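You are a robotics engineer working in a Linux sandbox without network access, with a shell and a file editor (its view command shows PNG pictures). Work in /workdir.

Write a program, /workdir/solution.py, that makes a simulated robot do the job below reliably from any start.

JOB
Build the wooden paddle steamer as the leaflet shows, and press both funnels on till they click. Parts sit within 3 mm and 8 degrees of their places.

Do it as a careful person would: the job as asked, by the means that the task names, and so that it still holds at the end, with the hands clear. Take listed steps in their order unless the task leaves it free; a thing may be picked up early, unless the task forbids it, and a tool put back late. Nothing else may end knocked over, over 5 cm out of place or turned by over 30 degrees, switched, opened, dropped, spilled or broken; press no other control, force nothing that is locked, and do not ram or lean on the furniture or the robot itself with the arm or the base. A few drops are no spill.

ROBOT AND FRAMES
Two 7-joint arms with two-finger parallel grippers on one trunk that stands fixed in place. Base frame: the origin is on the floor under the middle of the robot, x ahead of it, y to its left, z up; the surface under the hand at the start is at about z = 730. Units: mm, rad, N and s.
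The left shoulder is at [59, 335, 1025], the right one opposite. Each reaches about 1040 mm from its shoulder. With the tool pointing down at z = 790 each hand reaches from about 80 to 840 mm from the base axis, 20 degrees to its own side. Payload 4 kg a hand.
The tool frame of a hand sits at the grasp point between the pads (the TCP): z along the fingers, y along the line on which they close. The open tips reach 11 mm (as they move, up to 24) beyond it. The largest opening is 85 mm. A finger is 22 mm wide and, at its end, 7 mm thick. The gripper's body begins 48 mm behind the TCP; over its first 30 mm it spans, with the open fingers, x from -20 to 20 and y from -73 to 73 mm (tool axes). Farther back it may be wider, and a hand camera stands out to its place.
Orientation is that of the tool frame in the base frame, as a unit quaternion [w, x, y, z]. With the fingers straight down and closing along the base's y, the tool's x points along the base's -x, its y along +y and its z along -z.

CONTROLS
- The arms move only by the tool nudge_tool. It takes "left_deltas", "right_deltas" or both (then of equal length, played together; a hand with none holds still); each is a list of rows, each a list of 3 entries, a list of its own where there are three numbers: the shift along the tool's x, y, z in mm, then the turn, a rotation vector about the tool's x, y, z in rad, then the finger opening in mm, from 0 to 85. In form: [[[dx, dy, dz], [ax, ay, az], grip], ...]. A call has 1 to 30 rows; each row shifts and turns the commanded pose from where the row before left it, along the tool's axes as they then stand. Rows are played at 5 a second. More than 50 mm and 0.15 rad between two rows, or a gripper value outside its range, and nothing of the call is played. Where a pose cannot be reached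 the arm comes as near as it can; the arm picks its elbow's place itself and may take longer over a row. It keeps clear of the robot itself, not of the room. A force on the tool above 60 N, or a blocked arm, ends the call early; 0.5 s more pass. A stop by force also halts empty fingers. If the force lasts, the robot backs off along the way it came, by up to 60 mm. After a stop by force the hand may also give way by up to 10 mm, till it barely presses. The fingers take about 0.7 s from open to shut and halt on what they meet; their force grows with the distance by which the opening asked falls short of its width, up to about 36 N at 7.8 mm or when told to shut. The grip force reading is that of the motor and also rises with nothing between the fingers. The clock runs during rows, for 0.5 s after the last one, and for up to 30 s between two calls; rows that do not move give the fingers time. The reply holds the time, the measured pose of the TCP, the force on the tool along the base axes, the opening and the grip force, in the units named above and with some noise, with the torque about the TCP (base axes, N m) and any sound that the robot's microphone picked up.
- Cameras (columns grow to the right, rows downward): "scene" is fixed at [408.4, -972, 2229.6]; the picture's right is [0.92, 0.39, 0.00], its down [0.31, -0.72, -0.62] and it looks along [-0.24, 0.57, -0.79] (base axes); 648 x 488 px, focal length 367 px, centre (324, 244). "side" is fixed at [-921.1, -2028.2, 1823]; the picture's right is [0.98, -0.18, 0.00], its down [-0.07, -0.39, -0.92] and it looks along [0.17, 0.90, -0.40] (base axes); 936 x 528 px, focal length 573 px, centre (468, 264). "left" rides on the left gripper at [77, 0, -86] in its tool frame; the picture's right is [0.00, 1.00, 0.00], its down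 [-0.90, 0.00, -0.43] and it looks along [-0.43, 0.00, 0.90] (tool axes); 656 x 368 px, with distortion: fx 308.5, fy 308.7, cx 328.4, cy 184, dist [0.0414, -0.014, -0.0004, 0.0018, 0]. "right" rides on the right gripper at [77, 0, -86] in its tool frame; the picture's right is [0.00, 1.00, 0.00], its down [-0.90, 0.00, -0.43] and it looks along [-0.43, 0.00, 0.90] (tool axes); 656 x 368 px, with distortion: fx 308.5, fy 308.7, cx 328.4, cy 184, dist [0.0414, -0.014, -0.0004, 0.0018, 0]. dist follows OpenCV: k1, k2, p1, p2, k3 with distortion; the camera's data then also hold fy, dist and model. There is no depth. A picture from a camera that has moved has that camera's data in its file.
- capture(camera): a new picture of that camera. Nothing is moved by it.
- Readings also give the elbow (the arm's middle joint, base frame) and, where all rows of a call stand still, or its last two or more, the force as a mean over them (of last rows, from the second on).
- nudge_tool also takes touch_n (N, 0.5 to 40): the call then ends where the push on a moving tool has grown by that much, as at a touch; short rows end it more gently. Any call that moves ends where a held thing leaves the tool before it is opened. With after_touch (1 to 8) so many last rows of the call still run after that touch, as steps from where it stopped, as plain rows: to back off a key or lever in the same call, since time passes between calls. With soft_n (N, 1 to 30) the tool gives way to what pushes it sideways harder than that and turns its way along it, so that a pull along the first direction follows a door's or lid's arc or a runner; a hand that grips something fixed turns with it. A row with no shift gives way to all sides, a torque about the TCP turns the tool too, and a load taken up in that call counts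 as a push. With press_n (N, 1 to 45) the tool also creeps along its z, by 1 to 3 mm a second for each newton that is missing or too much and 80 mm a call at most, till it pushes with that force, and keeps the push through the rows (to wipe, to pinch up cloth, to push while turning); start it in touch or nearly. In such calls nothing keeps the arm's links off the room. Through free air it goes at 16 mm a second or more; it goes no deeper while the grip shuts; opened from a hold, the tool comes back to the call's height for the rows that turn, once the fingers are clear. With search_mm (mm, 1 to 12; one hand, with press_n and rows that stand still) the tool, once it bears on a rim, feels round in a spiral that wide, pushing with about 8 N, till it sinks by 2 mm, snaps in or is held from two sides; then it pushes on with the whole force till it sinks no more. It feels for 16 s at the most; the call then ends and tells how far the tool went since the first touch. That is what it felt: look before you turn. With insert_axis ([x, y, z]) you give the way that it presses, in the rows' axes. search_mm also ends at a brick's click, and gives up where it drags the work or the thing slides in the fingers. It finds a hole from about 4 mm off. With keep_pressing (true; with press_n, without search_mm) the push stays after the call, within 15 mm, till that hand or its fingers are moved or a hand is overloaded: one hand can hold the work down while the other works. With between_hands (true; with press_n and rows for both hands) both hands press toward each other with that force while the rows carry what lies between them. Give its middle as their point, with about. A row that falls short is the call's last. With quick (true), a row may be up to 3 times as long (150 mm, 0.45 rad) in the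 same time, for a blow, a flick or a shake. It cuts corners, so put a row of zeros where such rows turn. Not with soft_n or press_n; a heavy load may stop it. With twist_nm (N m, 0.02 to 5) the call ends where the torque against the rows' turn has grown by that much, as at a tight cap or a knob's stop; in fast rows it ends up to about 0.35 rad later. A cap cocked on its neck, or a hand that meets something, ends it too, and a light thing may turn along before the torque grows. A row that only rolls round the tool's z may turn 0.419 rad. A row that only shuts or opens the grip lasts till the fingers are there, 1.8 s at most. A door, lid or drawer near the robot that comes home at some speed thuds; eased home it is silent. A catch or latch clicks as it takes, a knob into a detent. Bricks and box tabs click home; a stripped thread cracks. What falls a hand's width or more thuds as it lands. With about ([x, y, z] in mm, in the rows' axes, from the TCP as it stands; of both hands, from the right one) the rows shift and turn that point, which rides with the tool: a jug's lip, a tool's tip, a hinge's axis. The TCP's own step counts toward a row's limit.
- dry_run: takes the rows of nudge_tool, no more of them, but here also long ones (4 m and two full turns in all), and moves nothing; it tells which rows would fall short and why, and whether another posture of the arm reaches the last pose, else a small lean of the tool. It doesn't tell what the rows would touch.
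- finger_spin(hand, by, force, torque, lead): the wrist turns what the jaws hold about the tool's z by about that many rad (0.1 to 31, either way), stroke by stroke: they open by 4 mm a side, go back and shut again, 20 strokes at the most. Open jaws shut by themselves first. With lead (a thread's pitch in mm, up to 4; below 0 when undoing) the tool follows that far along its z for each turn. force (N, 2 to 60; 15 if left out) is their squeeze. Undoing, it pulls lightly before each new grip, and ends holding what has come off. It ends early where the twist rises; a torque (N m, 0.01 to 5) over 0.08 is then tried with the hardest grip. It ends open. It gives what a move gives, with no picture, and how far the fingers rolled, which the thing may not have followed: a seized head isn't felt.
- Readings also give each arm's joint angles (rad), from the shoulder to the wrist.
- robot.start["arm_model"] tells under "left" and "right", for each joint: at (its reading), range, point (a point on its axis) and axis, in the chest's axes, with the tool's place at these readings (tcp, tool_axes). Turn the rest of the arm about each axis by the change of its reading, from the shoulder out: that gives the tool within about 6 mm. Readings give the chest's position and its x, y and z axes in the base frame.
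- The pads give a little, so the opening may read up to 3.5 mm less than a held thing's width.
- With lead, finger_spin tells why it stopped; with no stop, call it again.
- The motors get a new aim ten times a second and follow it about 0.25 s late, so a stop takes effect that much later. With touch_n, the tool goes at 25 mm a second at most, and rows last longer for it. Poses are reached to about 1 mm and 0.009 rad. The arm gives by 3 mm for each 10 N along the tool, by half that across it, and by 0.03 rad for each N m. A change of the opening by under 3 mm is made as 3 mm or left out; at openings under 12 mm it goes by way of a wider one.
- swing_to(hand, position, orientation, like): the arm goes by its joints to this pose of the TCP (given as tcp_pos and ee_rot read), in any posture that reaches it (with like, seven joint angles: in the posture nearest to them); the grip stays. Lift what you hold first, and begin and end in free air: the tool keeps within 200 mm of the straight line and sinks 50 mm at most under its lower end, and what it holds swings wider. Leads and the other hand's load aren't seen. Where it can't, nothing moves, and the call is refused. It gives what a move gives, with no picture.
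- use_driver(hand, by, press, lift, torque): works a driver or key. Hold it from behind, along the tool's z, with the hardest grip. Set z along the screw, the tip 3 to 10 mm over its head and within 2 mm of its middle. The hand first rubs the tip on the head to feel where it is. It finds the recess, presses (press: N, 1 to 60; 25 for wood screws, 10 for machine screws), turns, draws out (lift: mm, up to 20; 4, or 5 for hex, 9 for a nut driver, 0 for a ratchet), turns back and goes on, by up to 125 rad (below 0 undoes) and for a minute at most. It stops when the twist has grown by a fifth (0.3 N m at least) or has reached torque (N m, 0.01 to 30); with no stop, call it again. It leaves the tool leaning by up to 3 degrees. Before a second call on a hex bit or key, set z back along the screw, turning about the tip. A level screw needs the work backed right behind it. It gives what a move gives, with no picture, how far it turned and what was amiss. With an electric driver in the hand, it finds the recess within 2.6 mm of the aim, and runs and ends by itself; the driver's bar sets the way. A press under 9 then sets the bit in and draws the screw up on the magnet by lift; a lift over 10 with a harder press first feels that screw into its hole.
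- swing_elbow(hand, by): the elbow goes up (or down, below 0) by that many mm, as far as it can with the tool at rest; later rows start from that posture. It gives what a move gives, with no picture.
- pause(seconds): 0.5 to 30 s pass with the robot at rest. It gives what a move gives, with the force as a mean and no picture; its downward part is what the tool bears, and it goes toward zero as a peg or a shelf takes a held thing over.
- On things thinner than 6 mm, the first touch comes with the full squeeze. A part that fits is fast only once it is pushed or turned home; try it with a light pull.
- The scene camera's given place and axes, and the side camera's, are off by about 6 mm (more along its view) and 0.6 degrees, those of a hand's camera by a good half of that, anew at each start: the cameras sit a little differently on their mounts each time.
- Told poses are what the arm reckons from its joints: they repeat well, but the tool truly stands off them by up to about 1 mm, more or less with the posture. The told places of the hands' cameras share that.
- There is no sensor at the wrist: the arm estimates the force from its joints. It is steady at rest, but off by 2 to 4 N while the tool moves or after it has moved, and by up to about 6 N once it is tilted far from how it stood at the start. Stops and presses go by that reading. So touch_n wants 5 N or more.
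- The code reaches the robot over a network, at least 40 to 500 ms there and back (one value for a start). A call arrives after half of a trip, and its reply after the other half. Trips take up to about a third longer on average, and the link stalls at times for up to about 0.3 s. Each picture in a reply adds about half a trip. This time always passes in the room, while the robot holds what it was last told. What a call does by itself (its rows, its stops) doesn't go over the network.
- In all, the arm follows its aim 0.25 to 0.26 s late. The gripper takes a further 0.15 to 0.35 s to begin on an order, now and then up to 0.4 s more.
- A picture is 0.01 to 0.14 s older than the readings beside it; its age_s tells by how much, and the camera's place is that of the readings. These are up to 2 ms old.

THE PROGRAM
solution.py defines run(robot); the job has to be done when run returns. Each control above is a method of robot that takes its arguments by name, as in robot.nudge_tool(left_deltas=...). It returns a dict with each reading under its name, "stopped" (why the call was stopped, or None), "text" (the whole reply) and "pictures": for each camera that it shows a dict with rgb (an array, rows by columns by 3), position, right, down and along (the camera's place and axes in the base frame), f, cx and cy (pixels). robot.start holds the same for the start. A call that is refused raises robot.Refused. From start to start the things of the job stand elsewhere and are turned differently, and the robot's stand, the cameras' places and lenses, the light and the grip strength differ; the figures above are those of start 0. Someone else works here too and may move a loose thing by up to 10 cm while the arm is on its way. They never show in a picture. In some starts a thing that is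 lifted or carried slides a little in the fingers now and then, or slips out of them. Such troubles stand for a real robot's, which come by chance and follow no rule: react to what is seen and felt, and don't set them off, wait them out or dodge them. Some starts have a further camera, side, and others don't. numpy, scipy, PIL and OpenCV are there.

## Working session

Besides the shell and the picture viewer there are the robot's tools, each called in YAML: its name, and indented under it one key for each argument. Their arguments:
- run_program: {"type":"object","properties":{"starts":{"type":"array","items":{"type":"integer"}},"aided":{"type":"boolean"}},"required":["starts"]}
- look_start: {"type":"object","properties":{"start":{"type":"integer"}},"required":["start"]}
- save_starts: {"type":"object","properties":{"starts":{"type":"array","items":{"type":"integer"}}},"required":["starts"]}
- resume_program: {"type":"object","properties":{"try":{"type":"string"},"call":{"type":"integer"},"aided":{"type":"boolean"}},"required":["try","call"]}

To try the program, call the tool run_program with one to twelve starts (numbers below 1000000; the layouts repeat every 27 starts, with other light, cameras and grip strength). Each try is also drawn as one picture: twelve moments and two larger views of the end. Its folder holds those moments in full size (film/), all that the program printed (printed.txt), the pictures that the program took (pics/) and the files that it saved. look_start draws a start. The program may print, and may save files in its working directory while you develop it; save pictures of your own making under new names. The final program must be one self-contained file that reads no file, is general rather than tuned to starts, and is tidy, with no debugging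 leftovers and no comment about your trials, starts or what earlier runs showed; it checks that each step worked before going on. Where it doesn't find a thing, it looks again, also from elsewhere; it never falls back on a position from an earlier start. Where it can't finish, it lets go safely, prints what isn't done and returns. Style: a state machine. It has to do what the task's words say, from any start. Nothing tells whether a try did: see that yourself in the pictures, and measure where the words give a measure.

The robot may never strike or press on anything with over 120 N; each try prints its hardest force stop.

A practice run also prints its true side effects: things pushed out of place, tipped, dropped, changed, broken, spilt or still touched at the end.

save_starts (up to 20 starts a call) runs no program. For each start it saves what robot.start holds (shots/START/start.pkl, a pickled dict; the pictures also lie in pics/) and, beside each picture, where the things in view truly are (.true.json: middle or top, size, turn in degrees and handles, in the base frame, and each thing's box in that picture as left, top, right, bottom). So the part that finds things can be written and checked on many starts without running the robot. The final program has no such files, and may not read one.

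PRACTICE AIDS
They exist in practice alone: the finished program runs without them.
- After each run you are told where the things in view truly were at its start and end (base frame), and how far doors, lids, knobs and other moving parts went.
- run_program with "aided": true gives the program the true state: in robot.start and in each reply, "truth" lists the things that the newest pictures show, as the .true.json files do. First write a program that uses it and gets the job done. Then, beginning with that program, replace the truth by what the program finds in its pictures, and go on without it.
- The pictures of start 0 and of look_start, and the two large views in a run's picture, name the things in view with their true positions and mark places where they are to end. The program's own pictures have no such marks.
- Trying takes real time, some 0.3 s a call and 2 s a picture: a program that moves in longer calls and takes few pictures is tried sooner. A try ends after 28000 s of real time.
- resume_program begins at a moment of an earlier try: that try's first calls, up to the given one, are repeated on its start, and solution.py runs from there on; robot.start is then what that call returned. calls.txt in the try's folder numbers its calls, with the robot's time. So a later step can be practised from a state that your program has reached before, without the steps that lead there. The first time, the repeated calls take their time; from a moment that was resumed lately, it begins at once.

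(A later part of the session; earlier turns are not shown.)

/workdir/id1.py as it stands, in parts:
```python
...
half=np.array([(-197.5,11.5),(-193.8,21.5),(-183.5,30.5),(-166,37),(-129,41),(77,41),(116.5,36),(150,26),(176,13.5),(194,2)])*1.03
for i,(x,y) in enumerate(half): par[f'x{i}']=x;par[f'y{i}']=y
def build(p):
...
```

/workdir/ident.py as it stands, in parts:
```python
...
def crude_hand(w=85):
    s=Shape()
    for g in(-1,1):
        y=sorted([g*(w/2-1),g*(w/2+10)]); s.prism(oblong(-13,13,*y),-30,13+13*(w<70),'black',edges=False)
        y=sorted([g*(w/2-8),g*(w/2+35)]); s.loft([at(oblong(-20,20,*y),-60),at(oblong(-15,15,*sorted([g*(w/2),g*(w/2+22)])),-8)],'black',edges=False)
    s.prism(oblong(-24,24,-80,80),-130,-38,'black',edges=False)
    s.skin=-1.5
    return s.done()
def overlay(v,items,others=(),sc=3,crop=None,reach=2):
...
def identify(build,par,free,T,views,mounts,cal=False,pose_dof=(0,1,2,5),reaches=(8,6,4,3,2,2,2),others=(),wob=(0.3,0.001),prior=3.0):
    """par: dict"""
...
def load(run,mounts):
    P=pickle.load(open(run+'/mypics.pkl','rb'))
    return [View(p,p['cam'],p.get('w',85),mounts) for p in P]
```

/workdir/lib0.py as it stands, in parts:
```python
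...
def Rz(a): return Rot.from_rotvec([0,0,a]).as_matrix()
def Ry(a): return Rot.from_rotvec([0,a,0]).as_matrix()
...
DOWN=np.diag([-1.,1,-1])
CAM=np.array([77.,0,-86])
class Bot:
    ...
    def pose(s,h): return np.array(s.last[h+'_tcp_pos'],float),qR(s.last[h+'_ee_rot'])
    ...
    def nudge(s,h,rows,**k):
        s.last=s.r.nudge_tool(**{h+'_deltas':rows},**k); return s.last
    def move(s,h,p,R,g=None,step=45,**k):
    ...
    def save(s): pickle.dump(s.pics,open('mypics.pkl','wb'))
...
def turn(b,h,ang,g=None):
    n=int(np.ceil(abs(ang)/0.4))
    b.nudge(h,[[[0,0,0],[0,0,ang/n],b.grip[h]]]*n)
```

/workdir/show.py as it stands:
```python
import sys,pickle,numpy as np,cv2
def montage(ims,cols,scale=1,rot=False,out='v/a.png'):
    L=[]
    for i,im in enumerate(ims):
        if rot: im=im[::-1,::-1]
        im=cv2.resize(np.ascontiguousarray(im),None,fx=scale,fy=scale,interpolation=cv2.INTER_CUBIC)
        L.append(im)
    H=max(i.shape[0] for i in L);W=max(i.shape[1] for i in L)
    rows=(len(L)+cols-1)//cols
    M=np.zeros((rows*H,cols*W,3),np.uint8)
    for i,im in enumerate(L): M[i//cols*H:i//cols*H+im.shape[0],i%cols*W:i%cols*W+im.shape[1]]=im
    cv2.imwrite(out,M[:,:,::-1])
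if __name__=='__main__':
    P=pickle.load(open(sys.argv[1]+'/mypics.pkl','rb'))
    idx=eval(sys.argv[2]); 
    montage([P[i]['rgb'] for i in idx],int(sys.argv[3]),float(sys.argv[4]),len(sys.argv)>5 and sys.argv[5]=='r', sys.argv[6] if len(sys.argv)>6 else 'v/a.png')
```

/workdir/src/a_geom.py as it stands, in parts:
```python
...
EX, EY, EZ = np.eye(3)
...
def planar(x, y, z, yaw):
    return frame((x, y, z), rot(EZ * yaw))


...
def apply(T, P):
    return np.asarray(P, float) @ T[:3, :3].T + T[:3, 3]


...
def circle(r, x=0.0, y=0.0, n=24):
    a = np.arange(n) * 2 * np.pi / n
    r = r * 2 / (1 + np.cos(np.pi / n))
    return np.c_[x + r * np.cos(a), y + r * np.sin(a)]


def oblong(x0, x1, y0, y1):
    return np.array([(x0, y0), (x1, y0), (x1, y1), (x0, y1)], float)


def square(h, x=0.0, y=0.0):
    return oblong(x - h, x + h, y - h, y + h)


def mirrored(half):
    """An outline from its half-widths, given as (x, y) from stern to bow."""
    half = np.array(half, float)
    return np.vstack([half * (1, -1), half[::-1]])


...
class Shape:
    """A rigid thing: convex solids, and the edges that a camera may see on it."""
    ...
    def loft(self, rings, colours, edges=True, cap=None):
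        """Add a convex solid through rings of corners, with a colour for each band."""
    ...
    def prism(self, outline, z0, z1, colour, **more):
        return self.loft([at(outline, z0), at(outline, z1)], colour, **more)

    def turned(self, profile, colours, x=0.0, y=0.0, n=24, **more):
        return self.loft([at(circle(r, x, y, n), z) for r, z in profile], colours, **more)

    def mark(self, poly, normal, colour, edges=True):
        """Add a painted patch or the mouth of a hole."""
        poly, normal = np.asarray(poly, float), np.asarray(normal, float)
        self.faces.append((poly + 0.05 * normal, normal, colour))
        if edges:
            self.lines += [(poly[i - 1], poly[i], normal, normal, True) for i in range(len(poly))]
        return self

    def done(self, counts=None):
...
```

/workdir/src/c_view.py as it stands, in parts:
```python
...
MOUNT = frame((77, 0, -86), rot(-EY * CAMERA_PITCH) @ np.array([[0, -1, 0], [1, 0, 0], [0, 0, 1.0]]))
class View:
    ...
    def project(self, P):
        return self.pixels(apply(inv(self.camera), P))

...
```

View /workdir/v/a.png

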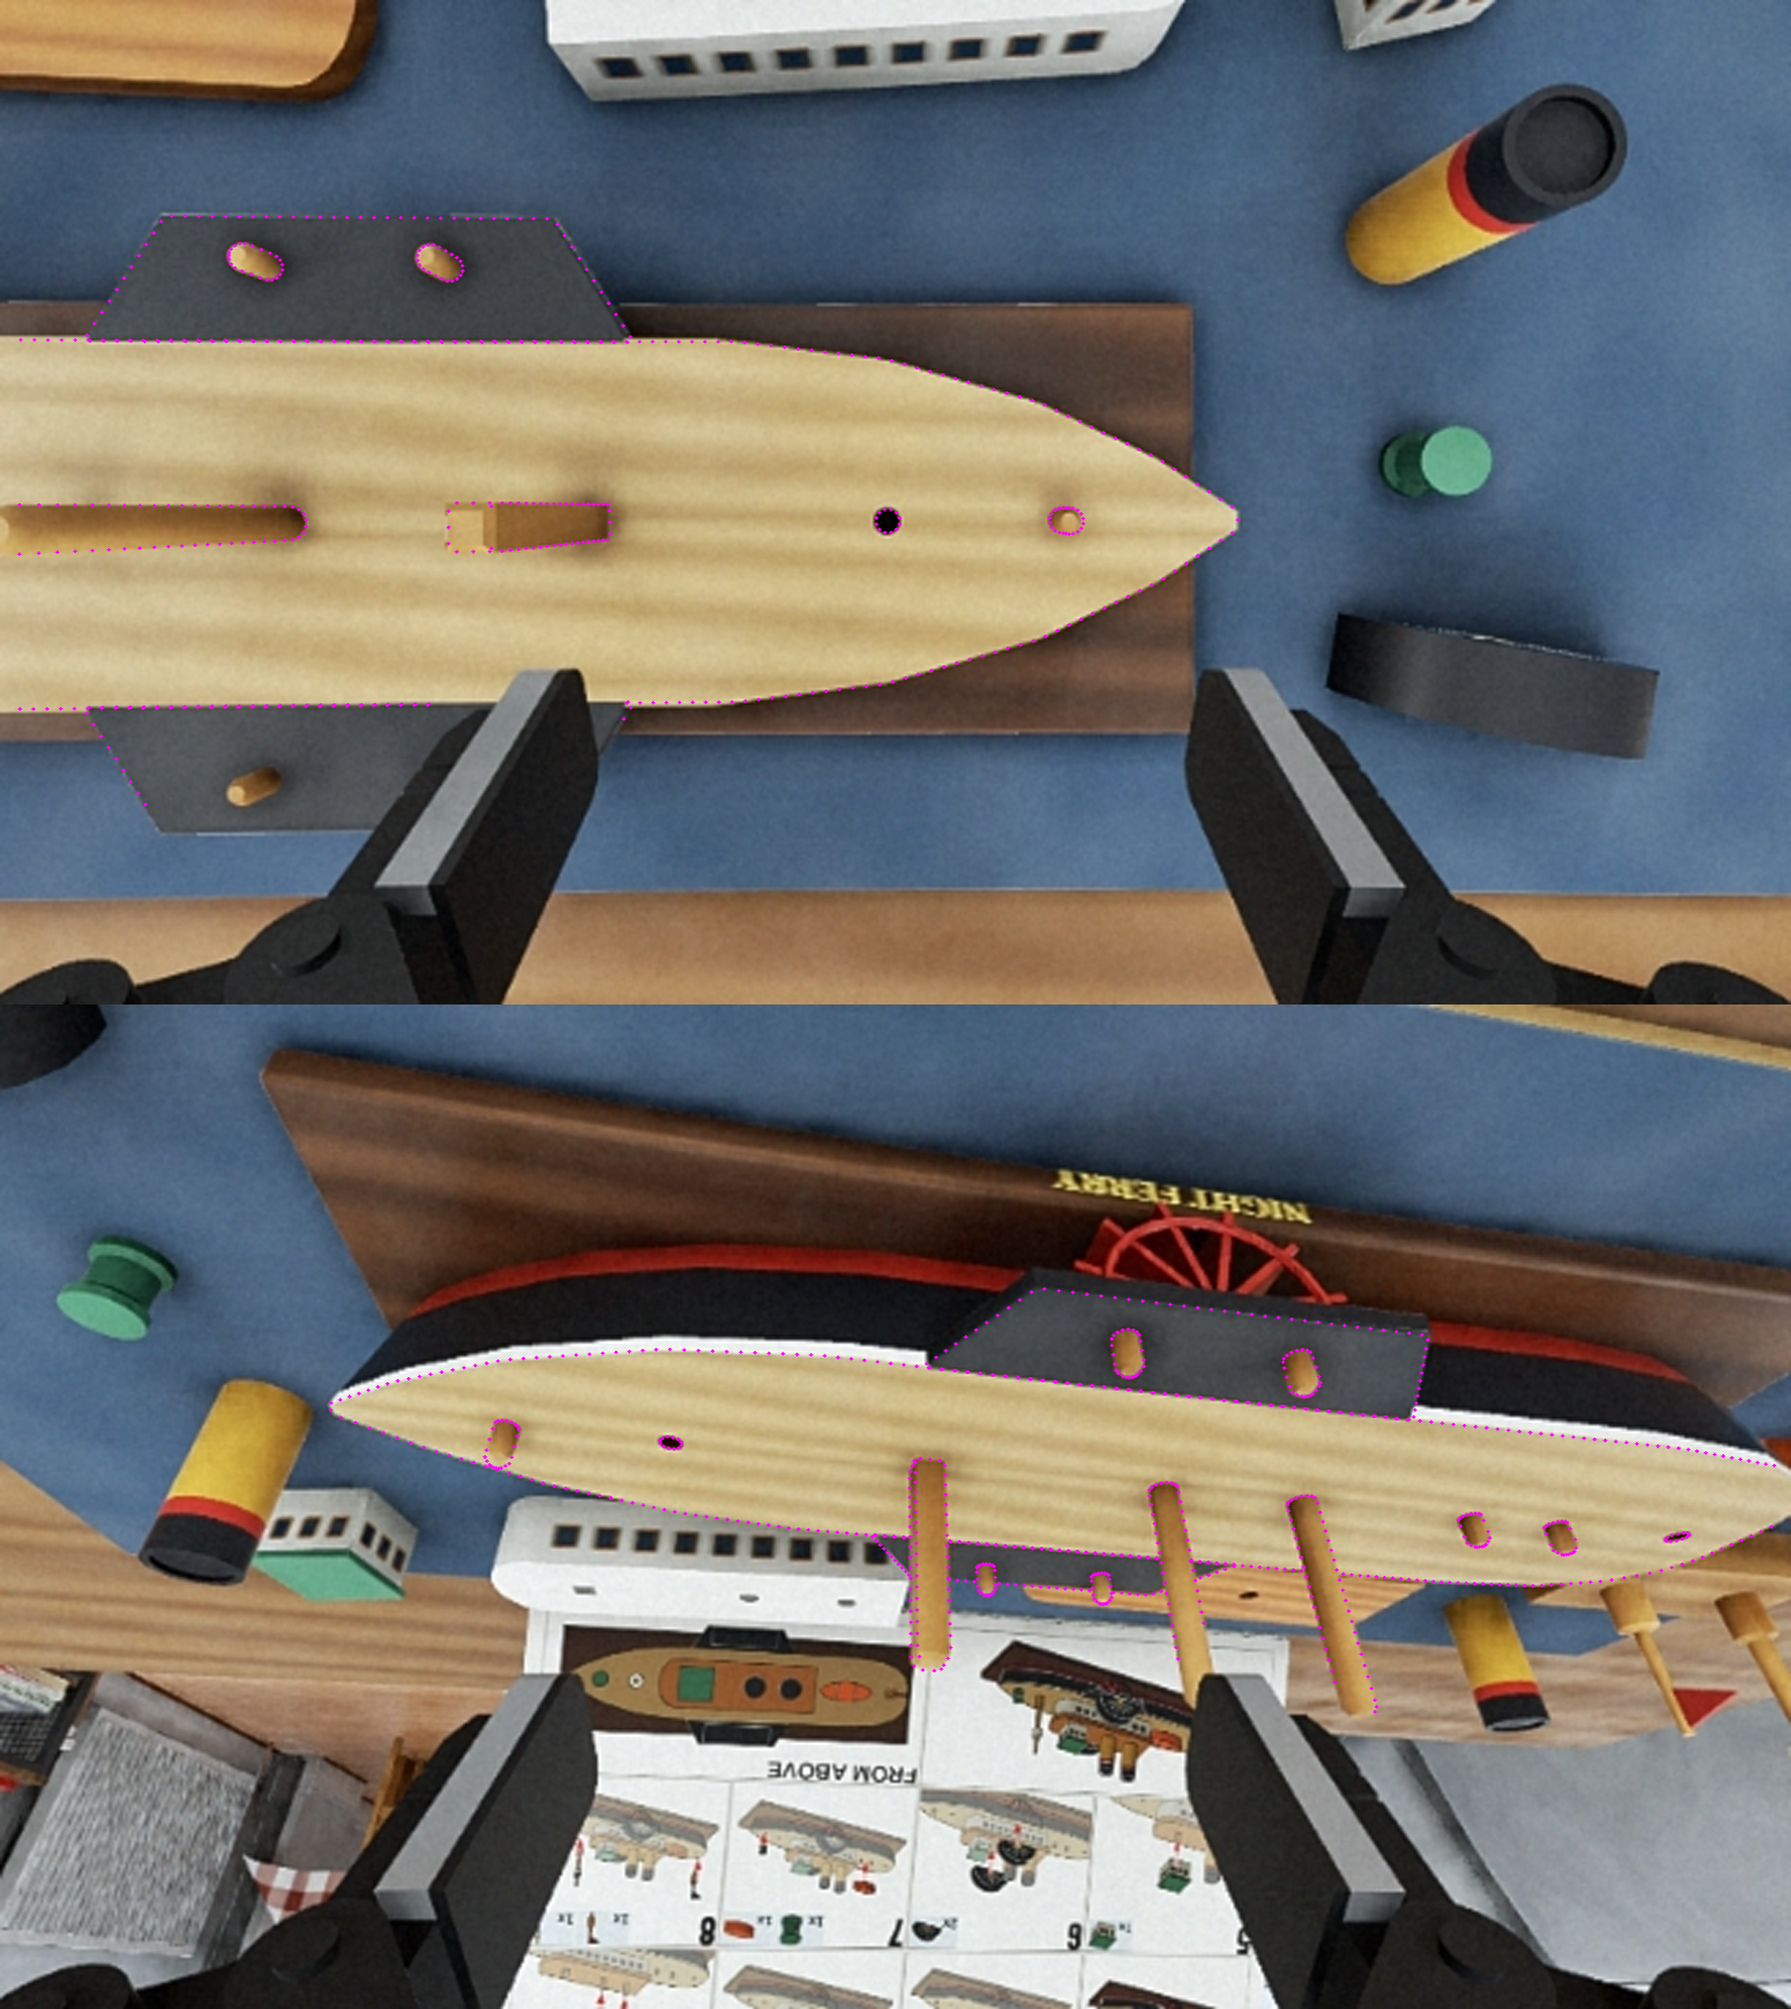

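```bash
cd /workdir; cat > id2.py <<'E'
src=open('id1.py').read().split("mounts={")[0]
exec(src)
mounts={'left':MOUNT.copy(),'right':MOUNT.copy()}
V=load('runs/005_start0',mounts)
m,tools,T,par=pickle.load(open('cal5.pkl','rb')); mounts.update(m)
par.update(px0=-20,px1=20,py=58,d0=-58,d1=-16,d2=52,h0=-180,h1=120,c=160,l0=-139,l1=-111,sz=52,dh=62,qh=56)
for i in range(10): par[f'x{i}']=(par[f'x{i}']+.34)/1.005;par[f'y{i}']/=1.005
par['x0']=-200.2;par['x9']=200.2;par['y4']=41.2;par['sy0']=41.2
T[2,3]=739
fixed='px0 px1 py d0 d1 d2 h0 h1 c l0 l1 sz dh qh bx by bz rim z y5 x0 x9'.split()
good=[V[i] for i in (0,1,2,3,4,7,8,9,10,12,13,15,16,20,21,22,24,25)]
par,T=identify(build,par,[k for k in par if k not in fixed],T,good,mounts,cal=True,reaches=(4,3,3,2,2,2,2),pose_dof=(0,1,2,5))
pickle.dump((mounts,[v.tool for v in V],T,par),open('cal5b.pkl','wb'))
E
python3 id2.py; cat > o2.py <<'E'
exec(open('ident.py').read())
mounts,tools,TH,par=pickle.load(open('cal5b.pkl','rb'))
V=load('runs/005_start0',mounts)
for v,t in zip(V,tools): v.tool=t
def ortho(v,T,ex,ey,o,xr,yr,s,grid=5):
    xs=np.arange(xr[0],xr[1],1/s);ys=np.arange(yr[1],yr[0],-1/s)
    X=apply(T,np.array(o)+xs[None,:,None]*ex+ys[:,None,None]*ey)
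    uv=v.project(X).astype(np.float32)
    im=cv2.remap(v.rgb,uv[...,0],uv[...,1],cv2.INTER_CUBIC).clip(0,255).astype(np.uint8)
    ov=im.copy()
    for x in range(int(np.ceil(xr[0]/grid))*grid,xr[1],grid):
        u=int(round((x-xr[0])*s));cv2.line(ov,(u,0),(u,im.shape[0]),(255,0,255) if x==0 else (0,255,255) if x%(2*grid)==0 else (128,128,128),1)
    for y in range(int(np.ceil(yr[0]/grid))*grid,yr[1],grid):
        w=int(round((yr[1]-y)*s));cv2.line(ov,(0,w),(im.shape[1],w),(255,0,255) if y==0 else(0,255,255) if y%(2*grid)==0 else (128,128,128),1)
    return cv2.addWeighted(im,.6,ov,.4,0)
def pl(x,y,yaw,z=739): return planar(x,y,z,np.radians(yaw))
if __name__=='__main__':
    sal=pl(758,-233,-95);sun=pl(790,0,-100);wh=pl(743,-379,-86);pb=pl(624,187,-90);lb=pl(683,174,-104);cp=pl(604,-365,-98);fu=pl(669,-369,-98)
    ms=pl(759,212,-98,747);fl=pl(743,158,-8,747)
    s=4.5
    a=[ortho(V[5],sal,EX,EY,(0,0,30),(-100,100),(-35,35),s),ortho(V[0],sun,EX,EY,(0,0,10),(-100,100),(-35,35),s),
     ortho(V[13],sal,EX,EZ,(0,-25,0),(-100,100),(-20,50),s),
     np.hstack([ortho(V[24],pb,EX,EZ,(0,-11,0),(-50,50),(-20,50),s),ortho(V[3],lb,EX,EY,(0,0,18),(-50,50),(-35,35),s)]),
     np.hstack([ortho(V[11],wh,EY,EZ,(18,0,0),(-30,30),(-20,50),s),ortho(V[15],cp,EX,EZ,(0,0,0),(-20,20),(-20,50),s),ortho(V[13],fu,EX,EZ,(0,0,0),(-20,20),(0,70),s),ortho(V[15],fl,EX,EZ,(0,0,0),(-30,30),(10,80),s)]),
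     np.hstack([ortho(V[23],ms,EZ,-EX,(0,0,0),(0,130),(-35,35),s),ortho(V[22],lb,EX,EZ,(0,0,0),(-35,35),(-25,45),s)])]
    montage(a,2)
E
python3 o2.py
```

```text
res [0.258 0.243 0.258 0.328 0.28  0.39  0.239 0.268 0.292 1.273 0.19  0.279 0.255 0.598 0.528 0.402 0.347 0.328]
{sx0=61.68(0.19), sx1=43.44(0.18), sy0=41.20(0.04), sy1=69.38(0.07), pr=3.00(0.06), ph=8.87(0.49), pt=1.86(0.63), pc=1.29(0.51), dr=3.82(0.04), qr=4.00(0.04), dt=2.41(0.64), dc=1.82(0.54), qt=2.81(0.39), hr=2.82(0.10), lh=8.44(0.51), ch=11.56(0.76), lr=2.84(0.07), y0=12.37(0.83), x1=-196.34(0.54), y1=22.16(0.67), x2=-186.53(0.77), y2=31.07(0.44), x3=-168.07(0.92), y3=38.30(0.23), x4=-137.77(1.60), y4=41.35(0.04), x5=87.25(1.27), x6=119.96(1.18), y6=37.27(0.27), x7=155.32(0.96), y7=27.23(0.36), x8=182.20(1.24), y8=14.27(0.67), y9=2.36(0.21)}
T [625.933 -95.412 738.399] [  0.     -0.    -97.742]
left [-1.78  -0.019  1.721] [-0.44  -0.624 -0.017]
right [1.79  0.142 2.716] [-0.11   0.126 -0.069]
wob [0.329 0.247 0.186 0.78  0.621 0.489]
```

View /workdir/v/a.png

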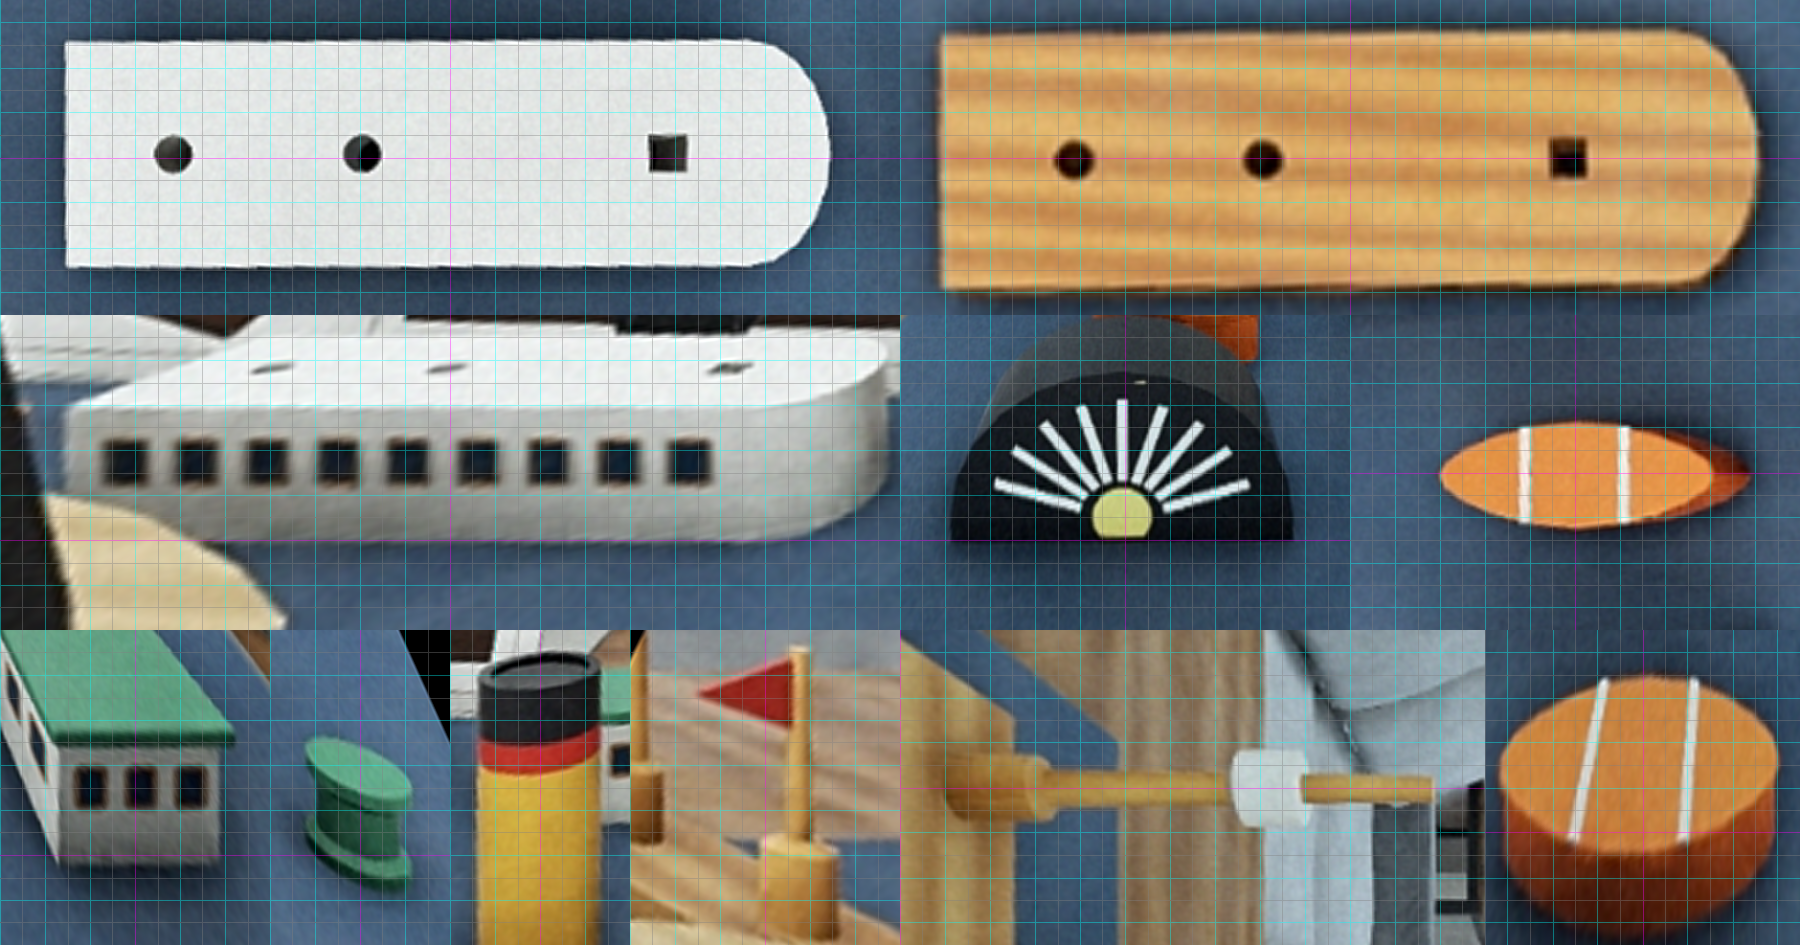

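```bash
cd /workdir; cat > id3.py <<'E'
exec(open('o2.py').read().split("if __name__")[0])
exec("half="+open('id1.py').read().split("half=")[1].split("mounts={")[0].replace("for i,(x,y) in enumerate(half): par[f'x{i}']=x;par[f'y{i}']=y",""))
hull=build(par).done()
Z=TH[2,3]
def plank(p):
    a=np.linspace(0,np.pi/2,9)[:-1]
    return mirrored([(-p['l'],p['w'])]+[(p['l2']-p['n']+p['n']*np.sin(t),p['w']*np.cos(t)) for t in a]+[(p['l2'],.3)])
def holes(s,p,z):
    for x in(0,42): s.mark(at(circle(p['r'],p['h']+x,0,16),z),EZ,'black')
    s.mark(at(square(p['q'],p['h']+110),z),EZ,'black')
def saloon(p):
    s=Shape().prism(plank(p),0,p['z'],'white');holes(s,p,p['z'])
    if 'wx' in p:
      for i in range(9):
        for g in(-1,1):
            x=p['wx']+i*p['wd'];s.mark([(x+a*p['ww'],g*p['w'],z) for a,z in((-1,p['w0']),(1,p['w0']),(1,p['w1']),(-1,p['w1']))],g*EY,'black')
    return s
def house(p):
    s=Shape(2).prism(oblong(-p['a'],p['a'],-p['b'],p['b']),0,p['z0'],'white').prism(oblong(-p['ra'],p['ra'],-p['rb'],p['rb']),p['z0'],p['z1'],'green')
    for k in range(4):
        R=rot(EZ*k*np.pi/2)
        for i in(-1,0,1):
            s.mark(np.array([(p['b' if k%2 else 'a'],i*p['wd']+a*p['ww'],z) for a,z in((-1,p['w0']),(1,p['w0']),(1,p['w1']),(-1,p['w1']))])@R.T,R@EX,'black')
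    return s
def box(p):
    a=np.linspace(0,np.pi,13)
    s=Shape(2).loft([np.c_[p['r']*np.cos(a),np.full(13,y),p['h']*np.sin(a)] for y in(-p['w'],p['w'])],'black')
    for g in(-1,1):
        for i in range(9):
            t=np.pi/2+(i-4)*p['da'];d=np.array([np.cos(t),0,np.sin(t)]);n=np.cross(d,EY);o=np.array([0,g*p['w'],p['cz']])
            s.mark([o+d*p['r0']-n*p['sw'],o+d*p['r1']-n*p['sw'],o+d*p['r1']+n*p['sw'],o+d*p['r0']+n*p['sw']],g*EY,'white')
    return s
def boat(p):
    xs=np.array([-1,-.9,-.75,-.55,-.3,0,.3,.55,.75,.9,1])
    o=mirrored([(x*p['l'],p[f'y{abs(i-5)}']) for i,x in enumerate(xs)])
    s=Shape(2).loft([at(o*(p['sx'],p['sy']),0),at(o,p['z'])],'orange')
    for g in(-1,1): s.mark(at(oblong(g*p['bx']-p['bw'],g*p['bx']+p['bw'],-10,10),p['z']),EZ,'white')
    return s
def capstan(p):
    return Shape(1.5).turned([(p['r0'],0),(p['r0'],p['z0'])],'green').turned([(p['r1'],p['z0']),(p['r1'],p['z1'])],'green').turned([(p['r2'],p['z1']),(p['r2'],p['z2'])],'green')
def funnel(p):
    s=Shape(2).turned([(p['r'],0),(p['r'],p['z0']),(p['r'],p['z1']),(p['r'],p['z2'])],['yellow','red','black'],n=32)
    return s
def mast(p):
    return Shape(2).turned([(p['r0'],0),(p['r0'],p['z0'])],'wood').turned([(p['r1'],p['z0']),(p['r1b'],p['z3'])],'wood',n=16).turned([(p['r2'],p['z1']),(p['r2'],p['z2'])],'white')
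def flag(p):
    s=Shape(2).turned([(p['r0'],0),(p['r0'],p['z0'])],'wood').turned([(p['r1'],p['z0']),(p['r1b'],p['z3'])],'wood',n=16)
    return s.loft([[(-2,y,p['f0']),(-2,y,p['f1']),(-p['fl'],y,p['f2'])] for y in(-p['ft'],p['ft'])],'red')
def holder(p): return Shape().prism(oblong(-p['a'],p['a'],-p['b'],p['b']),0,p['z'],'wood')
J={'saloon':(saloon,dict(l=85,l2=85,w=25,n=20,z=30,h=-61,r=4.3,q=4.3,wx=-72,wd=15.6,ww=4.5,w0=12,w1=22),'l',pl(758,-233,-95,Z)),
'sun':(saloon,dict(l=91,l2=91,w=28,n=20,z=10,h=-61,r=4.3,q=4.3),'l',pl(790,0,-100,Z)),
'house':(house,dict(a=18,b=18,ra=20,rb=20,z0=28,z1=32,wd=11,ww=3.3,w0=12,w1=21),'',pl(743,-379,-86,Z)),
'box':(box,dict(r=38,h=38,w=11,da=.33,cz=4,r0=9.5,r1=28,sw=1.1),'',pl(624,187,-90,Z)),
'boat':(boat,dict(l=31,y0=12,y1=11,y2=9,y3=6.5,y4=3.5,y5=.5,sx=.98,sy=.98,z=18,bx=11,bw=1.2),'y5',pl(683,174,-104,Z)),
'capstan':(capstan,dict(r0=9,z0=3,r1=7,z1=17,r2=9,z2=20.5),'',pl(604,-365,-98,Z)),
'funnel':(funnel,dict(r=13,z0=42,z1=48,z2=62),'',pl(669,-369,-98,Z)),
'mast':(mast,dict(r0=7,z0=16,r1=3.5,r1b=3.2,z3=105,r2=8,z1=62,z2=75),'',pl(759,212,-98,Z+22)),
'flag':(flag,dict(r0=7,z0=16,r1=2.5,r1b=2.2,z3=62,f0=45,f1=60,f2=53,fl=23,ft=.8),'',pl(751.4,156.8,-8,Z+22)),
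'holder':(holder,dict(a=52,b=21,z=22),'',pl(755,184,-98,Z))}
objs={k:(b(p).done(),T) for k,(b,p,_,T) in J.items()}
out={}
vs=[v for i,v in enumerate(V) if i not in(17,18,19)]
for k,(b,p,fix,T) in J.items():
    print('==',k)
    oth=[(hull,TH)]+[o for kk,o in objs.items() if kk!=k]
    import io,contextlib
    with contextlib.redirect_stdout(io.StringIO()) as f:
        p,T=identify(b,p,[],T,vs,mounts,reaches=(5,4),pose_dof=(0,1)+(() if k in('capstan','funnel','mast') else (5,)),others=oth,wob=(1e-4,1e-7))
    with contextlib.redirect_stdout(io.StringIO()) as f:
        p,T=identify(b,p,[n for n in p if n not in fix.split()],T,vs,mounts,reaches=(4,3,3,2,2,2),pose_dof=(0,1)+(() if k in('capstan','funnel','mast') else (5,)),others=oth,wob=(1e-4,1e-7),prior=1.5)
    print(f.getvalue()[f.getvalue().index('{'):],end='')
    objs[k]=(b(p).done(),T)
o=[(hull,TH)]+list(objs.values())
montage([overlay(V[i],list(objs.values()),o+[(crude_hand(),V[i].tool)],2.8)[:800] for i in (11,24)],1,rot=True)
E
python3 id3.py
```

```text
== saloon
{l2=85.44(0.15), w=25.20(0.04), n=18.61(0.42), z=30.00(0.06), h=-60.80(0.15), r=3.90(0.11), q=4.07(0.13), wx=-70.75(0.17), wd=15.48(0.03), ww=4.25(0.07), w0=12.88(0.13), w1=22.39(0.13)}
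T [ 758.97  -232.345  738.399] [  0.      0.    -94.773]
== sun
{l2=90.89(0.19), w=28.20(0.07), n=18.85(0.55), z=9.74(0.07), h=-61.12(0.21), r=3.90(0.21), q=4.15(0.17)}
T [790.604   0.313 738.399] [  0.     -0.    -99.808]
== house
{a=18.20(0.09), b=18.08(0.09), ra=20.05(0.07), rb=19.94(0.08), z0=28.40(0.12), z1=31.47(0.09), wd=11.07(0.11), ww=3.07(0.09), w0=13.25(0.19), w1=21.63(0.17)}
T [ 743.657 -379.15   738.399] [  0.      0.    -86.409]
== box
{r=38.79(0.12), h=38.43(0.13), w=11.03(0.06), da=0.32(0.00), cz=4.11(0.27), r0=9.51(0.26), r1=28.51(0.34), sw=1.28(0.05)}
T [624.224 187.916 738.399] [  0.     -0.    -89.819]
== boat
{l=30.72(0.17), y0=11.86(0.19), y1=11.22(0.14), y2=9.40(0.17), y3=6.99(0.18), y4=4.51(0.21), sx=0.96(0.01), sy=0.89(0.02), z=18.37(0.08), bx=10.97(0.08), bw=1.29(0.08)}
T [682.613 174.457 738.399] [   0.      -0.    -103.861]
== capstan
{r0=8.64(0.08), z0=2.37(0.17), r1=7.33(0.09), z1=19.72(0.16), r2=8.99(0.06), z2=19.98(0.12)}
T [ 604.465 -365.074  738.399] [  0.  -0. -98.]
== funnel
{r=12.87(0.04), z0=44.03(0.15), z1=50.14(0.15), z2=61.94(0.11)}
T [ 669.372 -368.874  738.399] [  0.   0. -98.]
== mast
{r0=6.54(0.11), z0=17.63(0.21), r1=4.06(0.12), r1b=2.73(0.21), z3=104.62(0.48), r2=8.09(0.16), z1=63.10(0.28), z2=76.63(0.34)}
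T [758.488 212.649 760.399] [  0.   0. -98.]
== flag
{r0=6.81(0.11), z0=18.10(0.21), r1=2.65(0.16), r1b=2.07(0.15), z3=62.43(0.28), f0=44.45(0.33), f1=60.17(0.28), f2=51.97(0.34), fl=23.37(0.55), ft=0.90(0.10)}
T [750.628 156.958 760.399] [ 0.    -0.    -8.581]
== holder
{a=51.78(0.08), b=20.87(0.07), z=22.36(0.09)}
T [754.671 184.697 738.399] [  0.      0.    -97.644]
```

View /workdir/v/a.png

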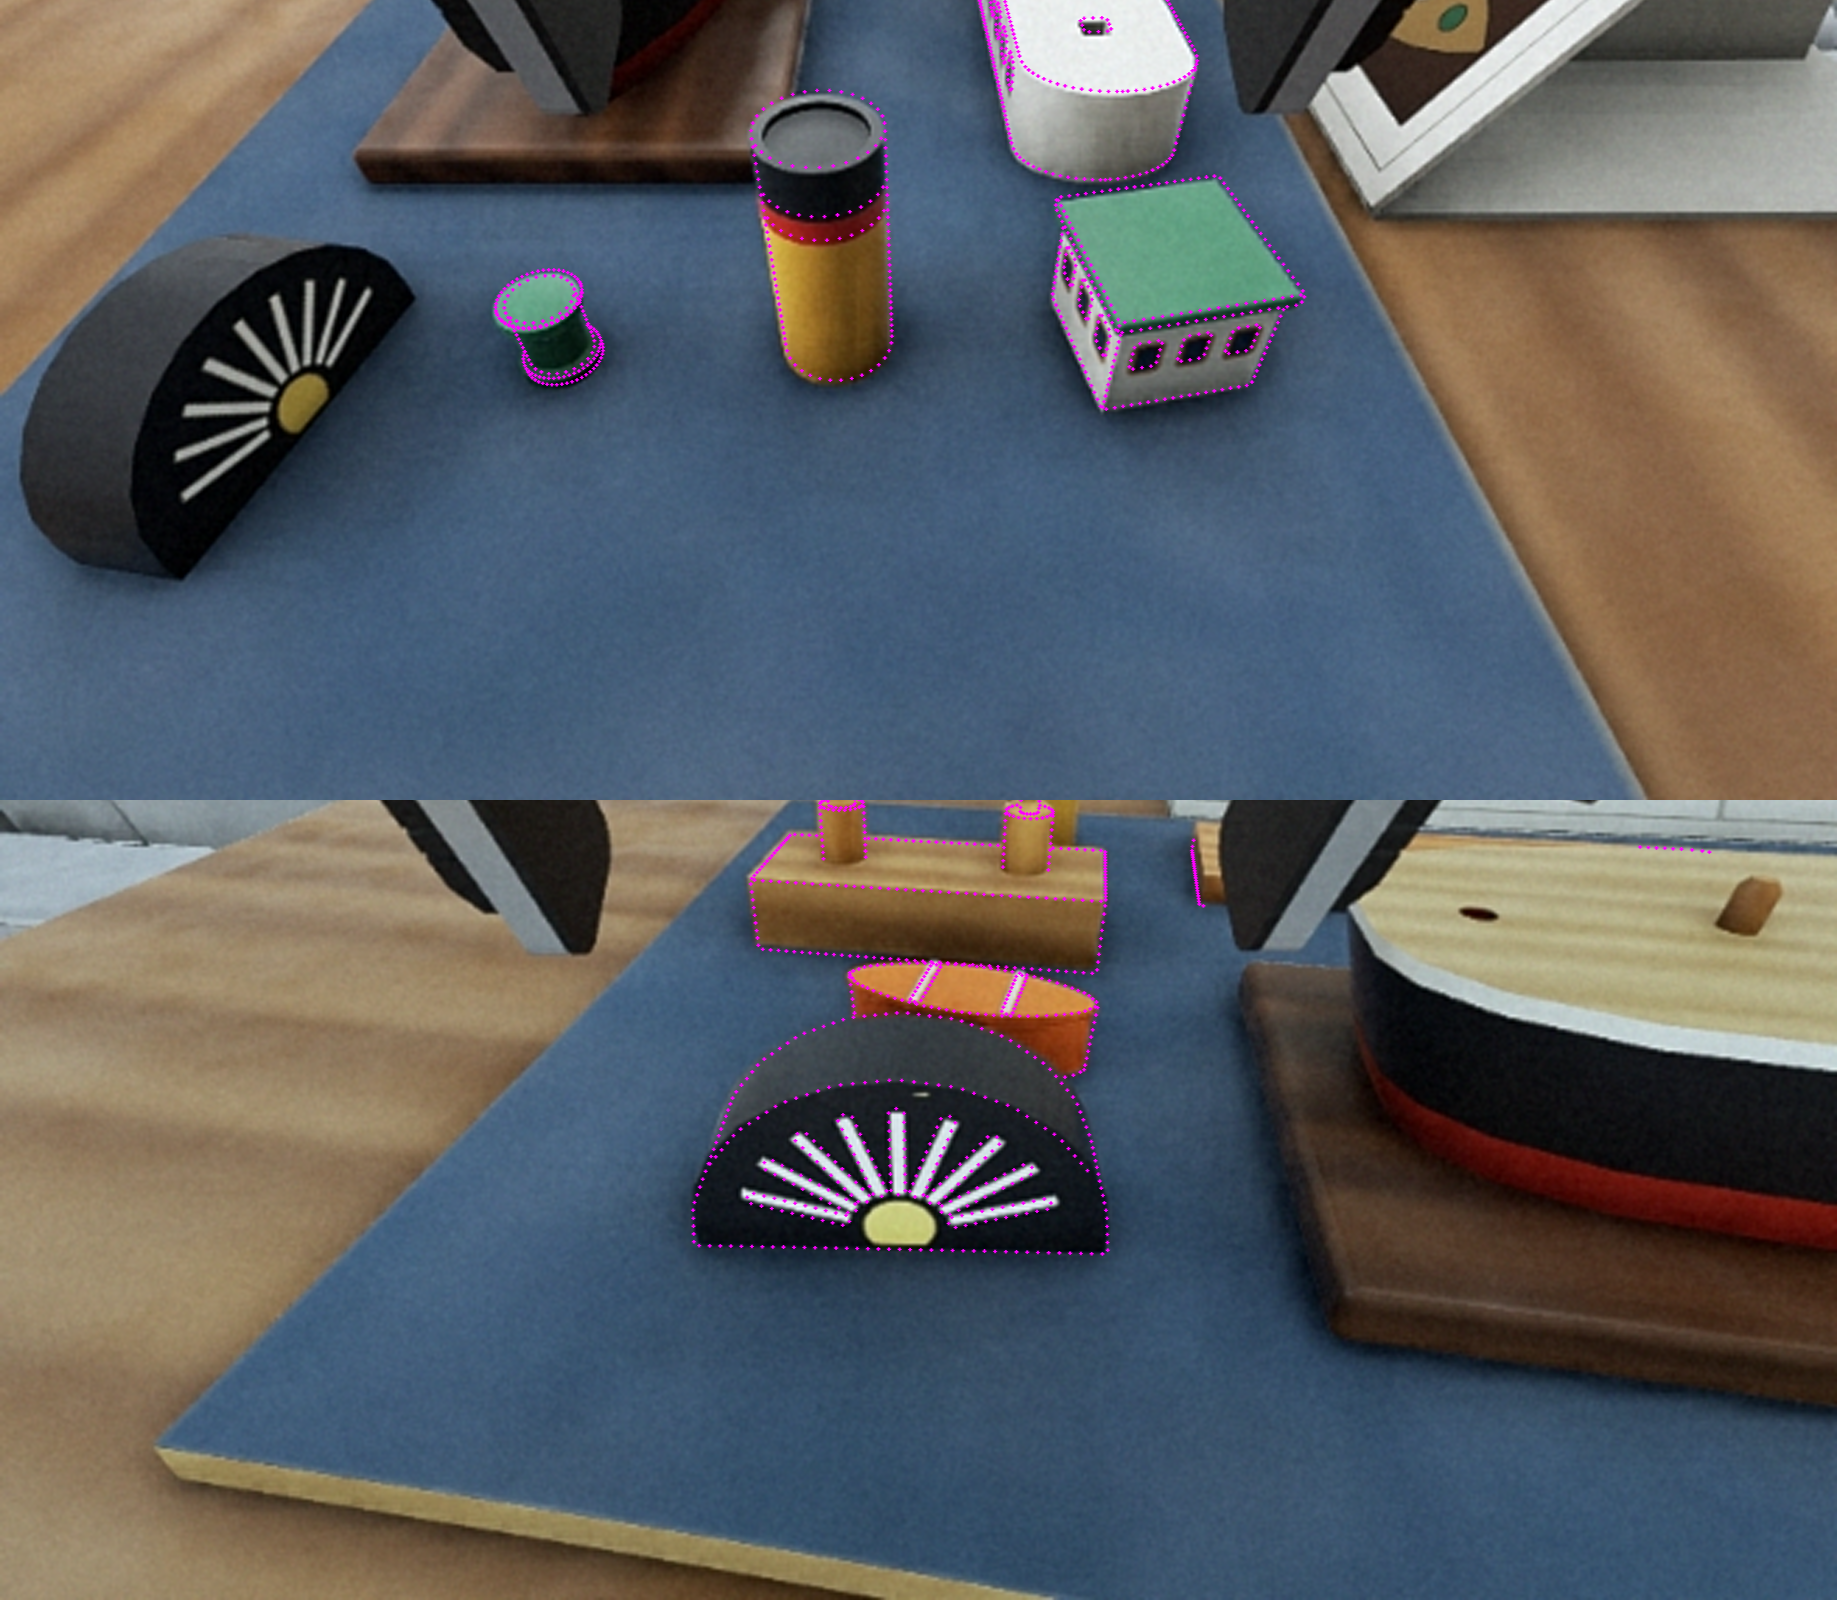

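```bash
cd /workdir; cat > ex3.py <<'E'
def Rq(R):
    q=Rot.from_matrix(R).as_quat(); return [float(q[3]),float(q[0]),float(q[1]),float(q[2])]
def ext(w): return 11+np.sqrt(57.5**2-(37-(85.4-w)/2)**2)-44
def axes(z,x):
    z=np.array(z,float);z/=np.linalg.norm(z);x=np.array(x,float);x-=z*(x@z);x/=np.linalg.norm(x);return np.c_[x,np.cross(z,x),z]
def run(robot):
    b=Bot(robot)
    def swing(h,p,R):
        try:
            b.last=robot.swing_to(hand=h,position=list(map(float,p)),orientation=Rq(R)); print('swing',h,np.round(b.pose(h)[0]-p,1),b.last['time_s'],b.last[h+'_joint angles'],b.last['stopped'])
        except robot.Refused as e: print('refused',h,e)
    def look(h,t,v,up,d):
        v=np.array(v,float);v/=np.linalg.norm(v);R=axes(v,up)@Ry(0.445)
        swing(h,np.array(t)-v*d-R@CAM,R)
    def snap(h):
        p=b.snap(h);o='left' if h=='right' else 'right';p['other']=b.pose(o);p['ow']=b.last[o+'_grip_width'];p['w']=b.last[h+'_grip_width']
    r=robot.dry_run(right_deltas=[[[0,0,100],[0,0,0],85],[[0,0,0],[0,0,3],85],[[900,0,0],[0,0,0],85]]);print(r)
    r=robot.dry_run(right_deltas=[[[0,0,0],[0,0,-2],85]]);print(r)
    r=robot.dry_run(right_deltas=[[[0,0,0],[0,0,2],85]]);print(r)
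    b.move('left',[450,350,1050],DOWN)
    P=np.array([560,-80,930.])
    b.move('right',P,DOWN)
    look('left',P+[0,0,70],[0,-1,0],[0,0,1],300);snap('left')
    turn(b,'right',np.pi/2);snap('left')
    turn(b,'right',np.pi)
    for w in(85,56,24,0):
        b.grip['right']=w;b.nudge('right',[[[0,0,0],[0,0,0],w]]);print(w,b.last['right_grip_width'],b.last['right_grasp_force']);snap('left');snap('right')
    b.grip['right']=85
    turn(b,'right',-np.pi/2)
    def show(h,o,x,y,yaw,w,ht,op,sg,zs=739):
        R=Rz(np.radians(yaw))@DOWN
        p=np.array([x,y,zs+ht+ext(w)])
        b.grip[h]=op
        swing(h,[x,y,930],R);b.move(h,p+[0,0,30],R);b.move(h,p,R,step=15)
        b.grip[h]=0;r=b.nudge(h,[[[0,0,0],[0,0,0],0]]);print('grip',r[h+'_grip_width'],r[h+'_grasp_force'],r[h+'_wrist_force']);snap(h)
        b.move(h,[x,y,930],R)
        z=np.array([.3,.9*sg,-.2]);z/=np.linalg.norm(z);Q=np.array([580,-60*sg,960.])
        swing(h,Q,axes(z,[0,0,1]))
        if sg>0: look(o,Q+z*30,-z,[0,0,1],170)
        else: look(o,Q+z*50,-z+[.6,0,0],[0,0,1],190)
        snap(o);snap(h)
        swing(o,[450,350*sg,1000],Rz(np.pi)@DOWN)
        swing(h,[x,y,930],R);b.move(h,p+[0,0,30],R);b.move(h,p+[0,0,1],R,step=10,touch_n=8)
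        b.grip[h]=op;b.nudge(h,[[[0,0,0],[0,0,0],op]]);b.move(h,[x,y,930],R)
    swing('left',[450,350,1000],Rz(np.pi)@DOWN)
    show('right','left',542,-372,72+0,22,20,50,1)
    show('right','left',604,-365,82,18,6,45,1)
    show('right','left',669,-369,82,26,40,50,1)
    show('right','left',743,-379,94,40,12,65,1)
    show('right','left',758,-233,85,50,10,75,1)
    swing('right',[450,-350,1000],Rz(np.pi)@DOWN)
    show('left','right',683,174,76,24,4,50,-1)
    show('left','right',758.5,212.5,172,16,62,40,-1,761)
    b.save()
E
cat lib0.py ex3.py > solution.py
```

```text
(no output)
```

run_program:
  starts: [0]

```text
start 0: the program ran to its end; ended at 264 s after 137 calls; force stops 0; side effects: none; picture: runs/006_start0/film.png
truly, at the start (base frame, mm): steamer hull middle [626.0, -96.0, 796.0], turned -98.0 degrees; saloon block middle [758.0, -233.0, 754.0], turned -95.0 degrees; sun deck middle [790.0, 0.0, 744.0], turned -100.0 degrees; wheelhouse middle [743.0, -379.0, 755.0], turned -86.0 degrees; paddle box middle [624.0, 187.0, 758.0], turned -90.0 degrees; paddle box middle [542.0, -372.0, 758.0], turned -108.0 degrees; lifeboat middle [683.0, 174.0, 748.0], turned -104.0 degrees; capstan middle [604.0, -365.0, 749.0], turned -98.0 degrees; mast middle [759.0, 212.0, 806.0], turned -98.0 degrees; flagstaff middle [743.0, 158.0, 785.0], turned -8.0 degrees; steamer funnel middle [820.0, 145.0, 770.0], turned -98.0 degrees; steamer funnel middle [669.0, -369.0, 770.0], turned -98.0 degrees; mast holder middle [755.0, 184.0, 750.0], turned -98.0 degrees; steamer project board middle [680.0, -103.0, 734.0], turned -98.0 degrees
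truly, at the end (base frame, mm): steamer hull middle [708.0, -138.0, 796.0], turned -125.0 degrees; saloon block middle [787.0, -197.0, 754.0], turned -121.0 degrees; sun deck middle [884.0, -49.0, 757.0], turned -100.0 degrees; wheelhouse middle [721.0, -448.0, 755.0], turned -90.0 degrees; paddle box middle [624.0, 187.0, 758.0], turned -90.0 degrees; paddle box middle [542.0, -372.0, 758.0], turned -108.0 degrees; lifeboat middle [683.0, 174.0, 748.0], turned -104.0 degrees; capstan middle [603.0, -366.0, 749.0], turned -97.0 degrees; mast middle [762.0, 212.0, 807.0], turned -94.0 degrees; flagstaff middle [751.0, 149.0, 785.0], turned 58.0 degrees; steamer funnel middle [820.0, 145.0, 770.0], turned -98.0 degrees; steamer funnel middle [668.0, -369.0, 770.0], turned -92.0 degrees; mast holder middle [758.0, 184.0, 750.0], turned -97.0 degrees; steamer project board middle [680.0, -103.0, 734.0], turned -98.0 degrees; paddle steamer leaflet middle [959.0, -143.0, 863.0], turned -100.0 degrees
2, 1.37, -1.306, 1.915, 2.332, -0.164, -0.833] None
refused left it found no way there; nothing moved
swing left [ 0.1 -0.1 -0.2] 182.9 [0.442, 0.264, 0.634, 1.752, -0.168, 1.176, 0.239] None
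refused right it found no way there; nothing moved
right move err [-1.7  0.4 22.8] [ 0.022 -0.021  0.035] t 188.8 []
stopped stopped in row 2 (right hand): the force on the tool changed by as much as was asked; the commanded pose now lies on the row's line, as far along as the tool got
right move err [-0.7  0.6 51.5] [ 0.023 -0.025  0.036] t 189.9 []
right move err [-0.6  0.4 -0.6] [ 0.004 -0.002 -0.002] t 192.7 []
swing right [ 0.3 -0.3  0.2] 198.3 [-0.548, 0.307, -0.642, 1.716, 0.195, 1.182, -0.148] None
swing left [0.1 0.2 0.3] 202.5 [0.093, 0.942, -0.447, 0.803, 0.361, 1.45, 1.405] None
left move err [ 0.3 -0.2  0.8] [0.003 0.002 0.001] t 203.6 []
left move err [ 1.7 -1.8 21.7] [-0.02  -0.062 -0.001] t 204.8 []
grip 0.0 28.2 [-7.9, 2.4, 29.1]
left move err [  0.8   1.  -22.4] [ 0.016  0.045 -0.001] t 208.0 []
swing left [ 0.1  0.2 -0.4] 213.9 [-0.635, 1.108, -0.958, 1.92, -1.431, 0.525, 2.784] None
refused right it found no way there; nothing moved
swing right [ 0.7 -0.2  0.3] 215.0 [-0.546, 0.307, -0.642, 1.714, 0.195, 1.183, -0.148] None
swing left [-0.2  0.1 -0.2] 221.6 [0.016, 0.997, -0.721, 0.791, 0.586, 1.504, 1.307] None
left move err [0.2 0.  0. ] [ 0.004  0.001 -0.005] t 222.9 []
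stopped stopped in row 3 (left hand): the force on the tool changed by as much as was asked; the commanded pose now lies on the row's line, as far along as the tool got
left move err [ 0.4  0.3 13. ] [-0.003 -0.002  0.003] t 224.6 []
left move err [-0.1 -0.6 -0.9] [ 0.     0.003 -0.005] t 228.8 []
swing left [-2.   0.3 -1.4] 237.5 [0.206, 1.264, 1.812, 0.038, -1.796, 1.88, -0.026] None
left move err [-0.8 -0.4  1.2] [-0.004 -0.002 -0.005] t 238.5 []
left move err [-0.4  0.4 -0.6] [-0.004 -0.002  0.004] t 239.7 []
grip 16.1 35.9 [0.9, 0.8, 1.5]
left move err [ -1.5  -0.4 -10.7] [-0.002 -0.002  0.004] t 242.5 []
swing left [-0.2  0.4  0.1] 254.1 [-0.768, 1.447, -1.389, 1.913, -0.087, 0.117, 1.625] None
refused right it found no way there; nothing moved
swing right [0.6 0.  0.4] 255.2 [-0.545, 0.307, -0.641, 1.714, 0.195, 1.183, -0.148] None
refused left it found no way there; nothing moved
left move err [-0.6 -0.5 -0.8] [-0.    -0.002 -0.003] t 258.9 []
left move err [0.  0.1 0. ] [-0.002  0.002  0.006] t 260.6 []
left move err [ -1.6   0.2 -10.2] [ 0.002 -0.002 -0.002] t 263.8 []
```

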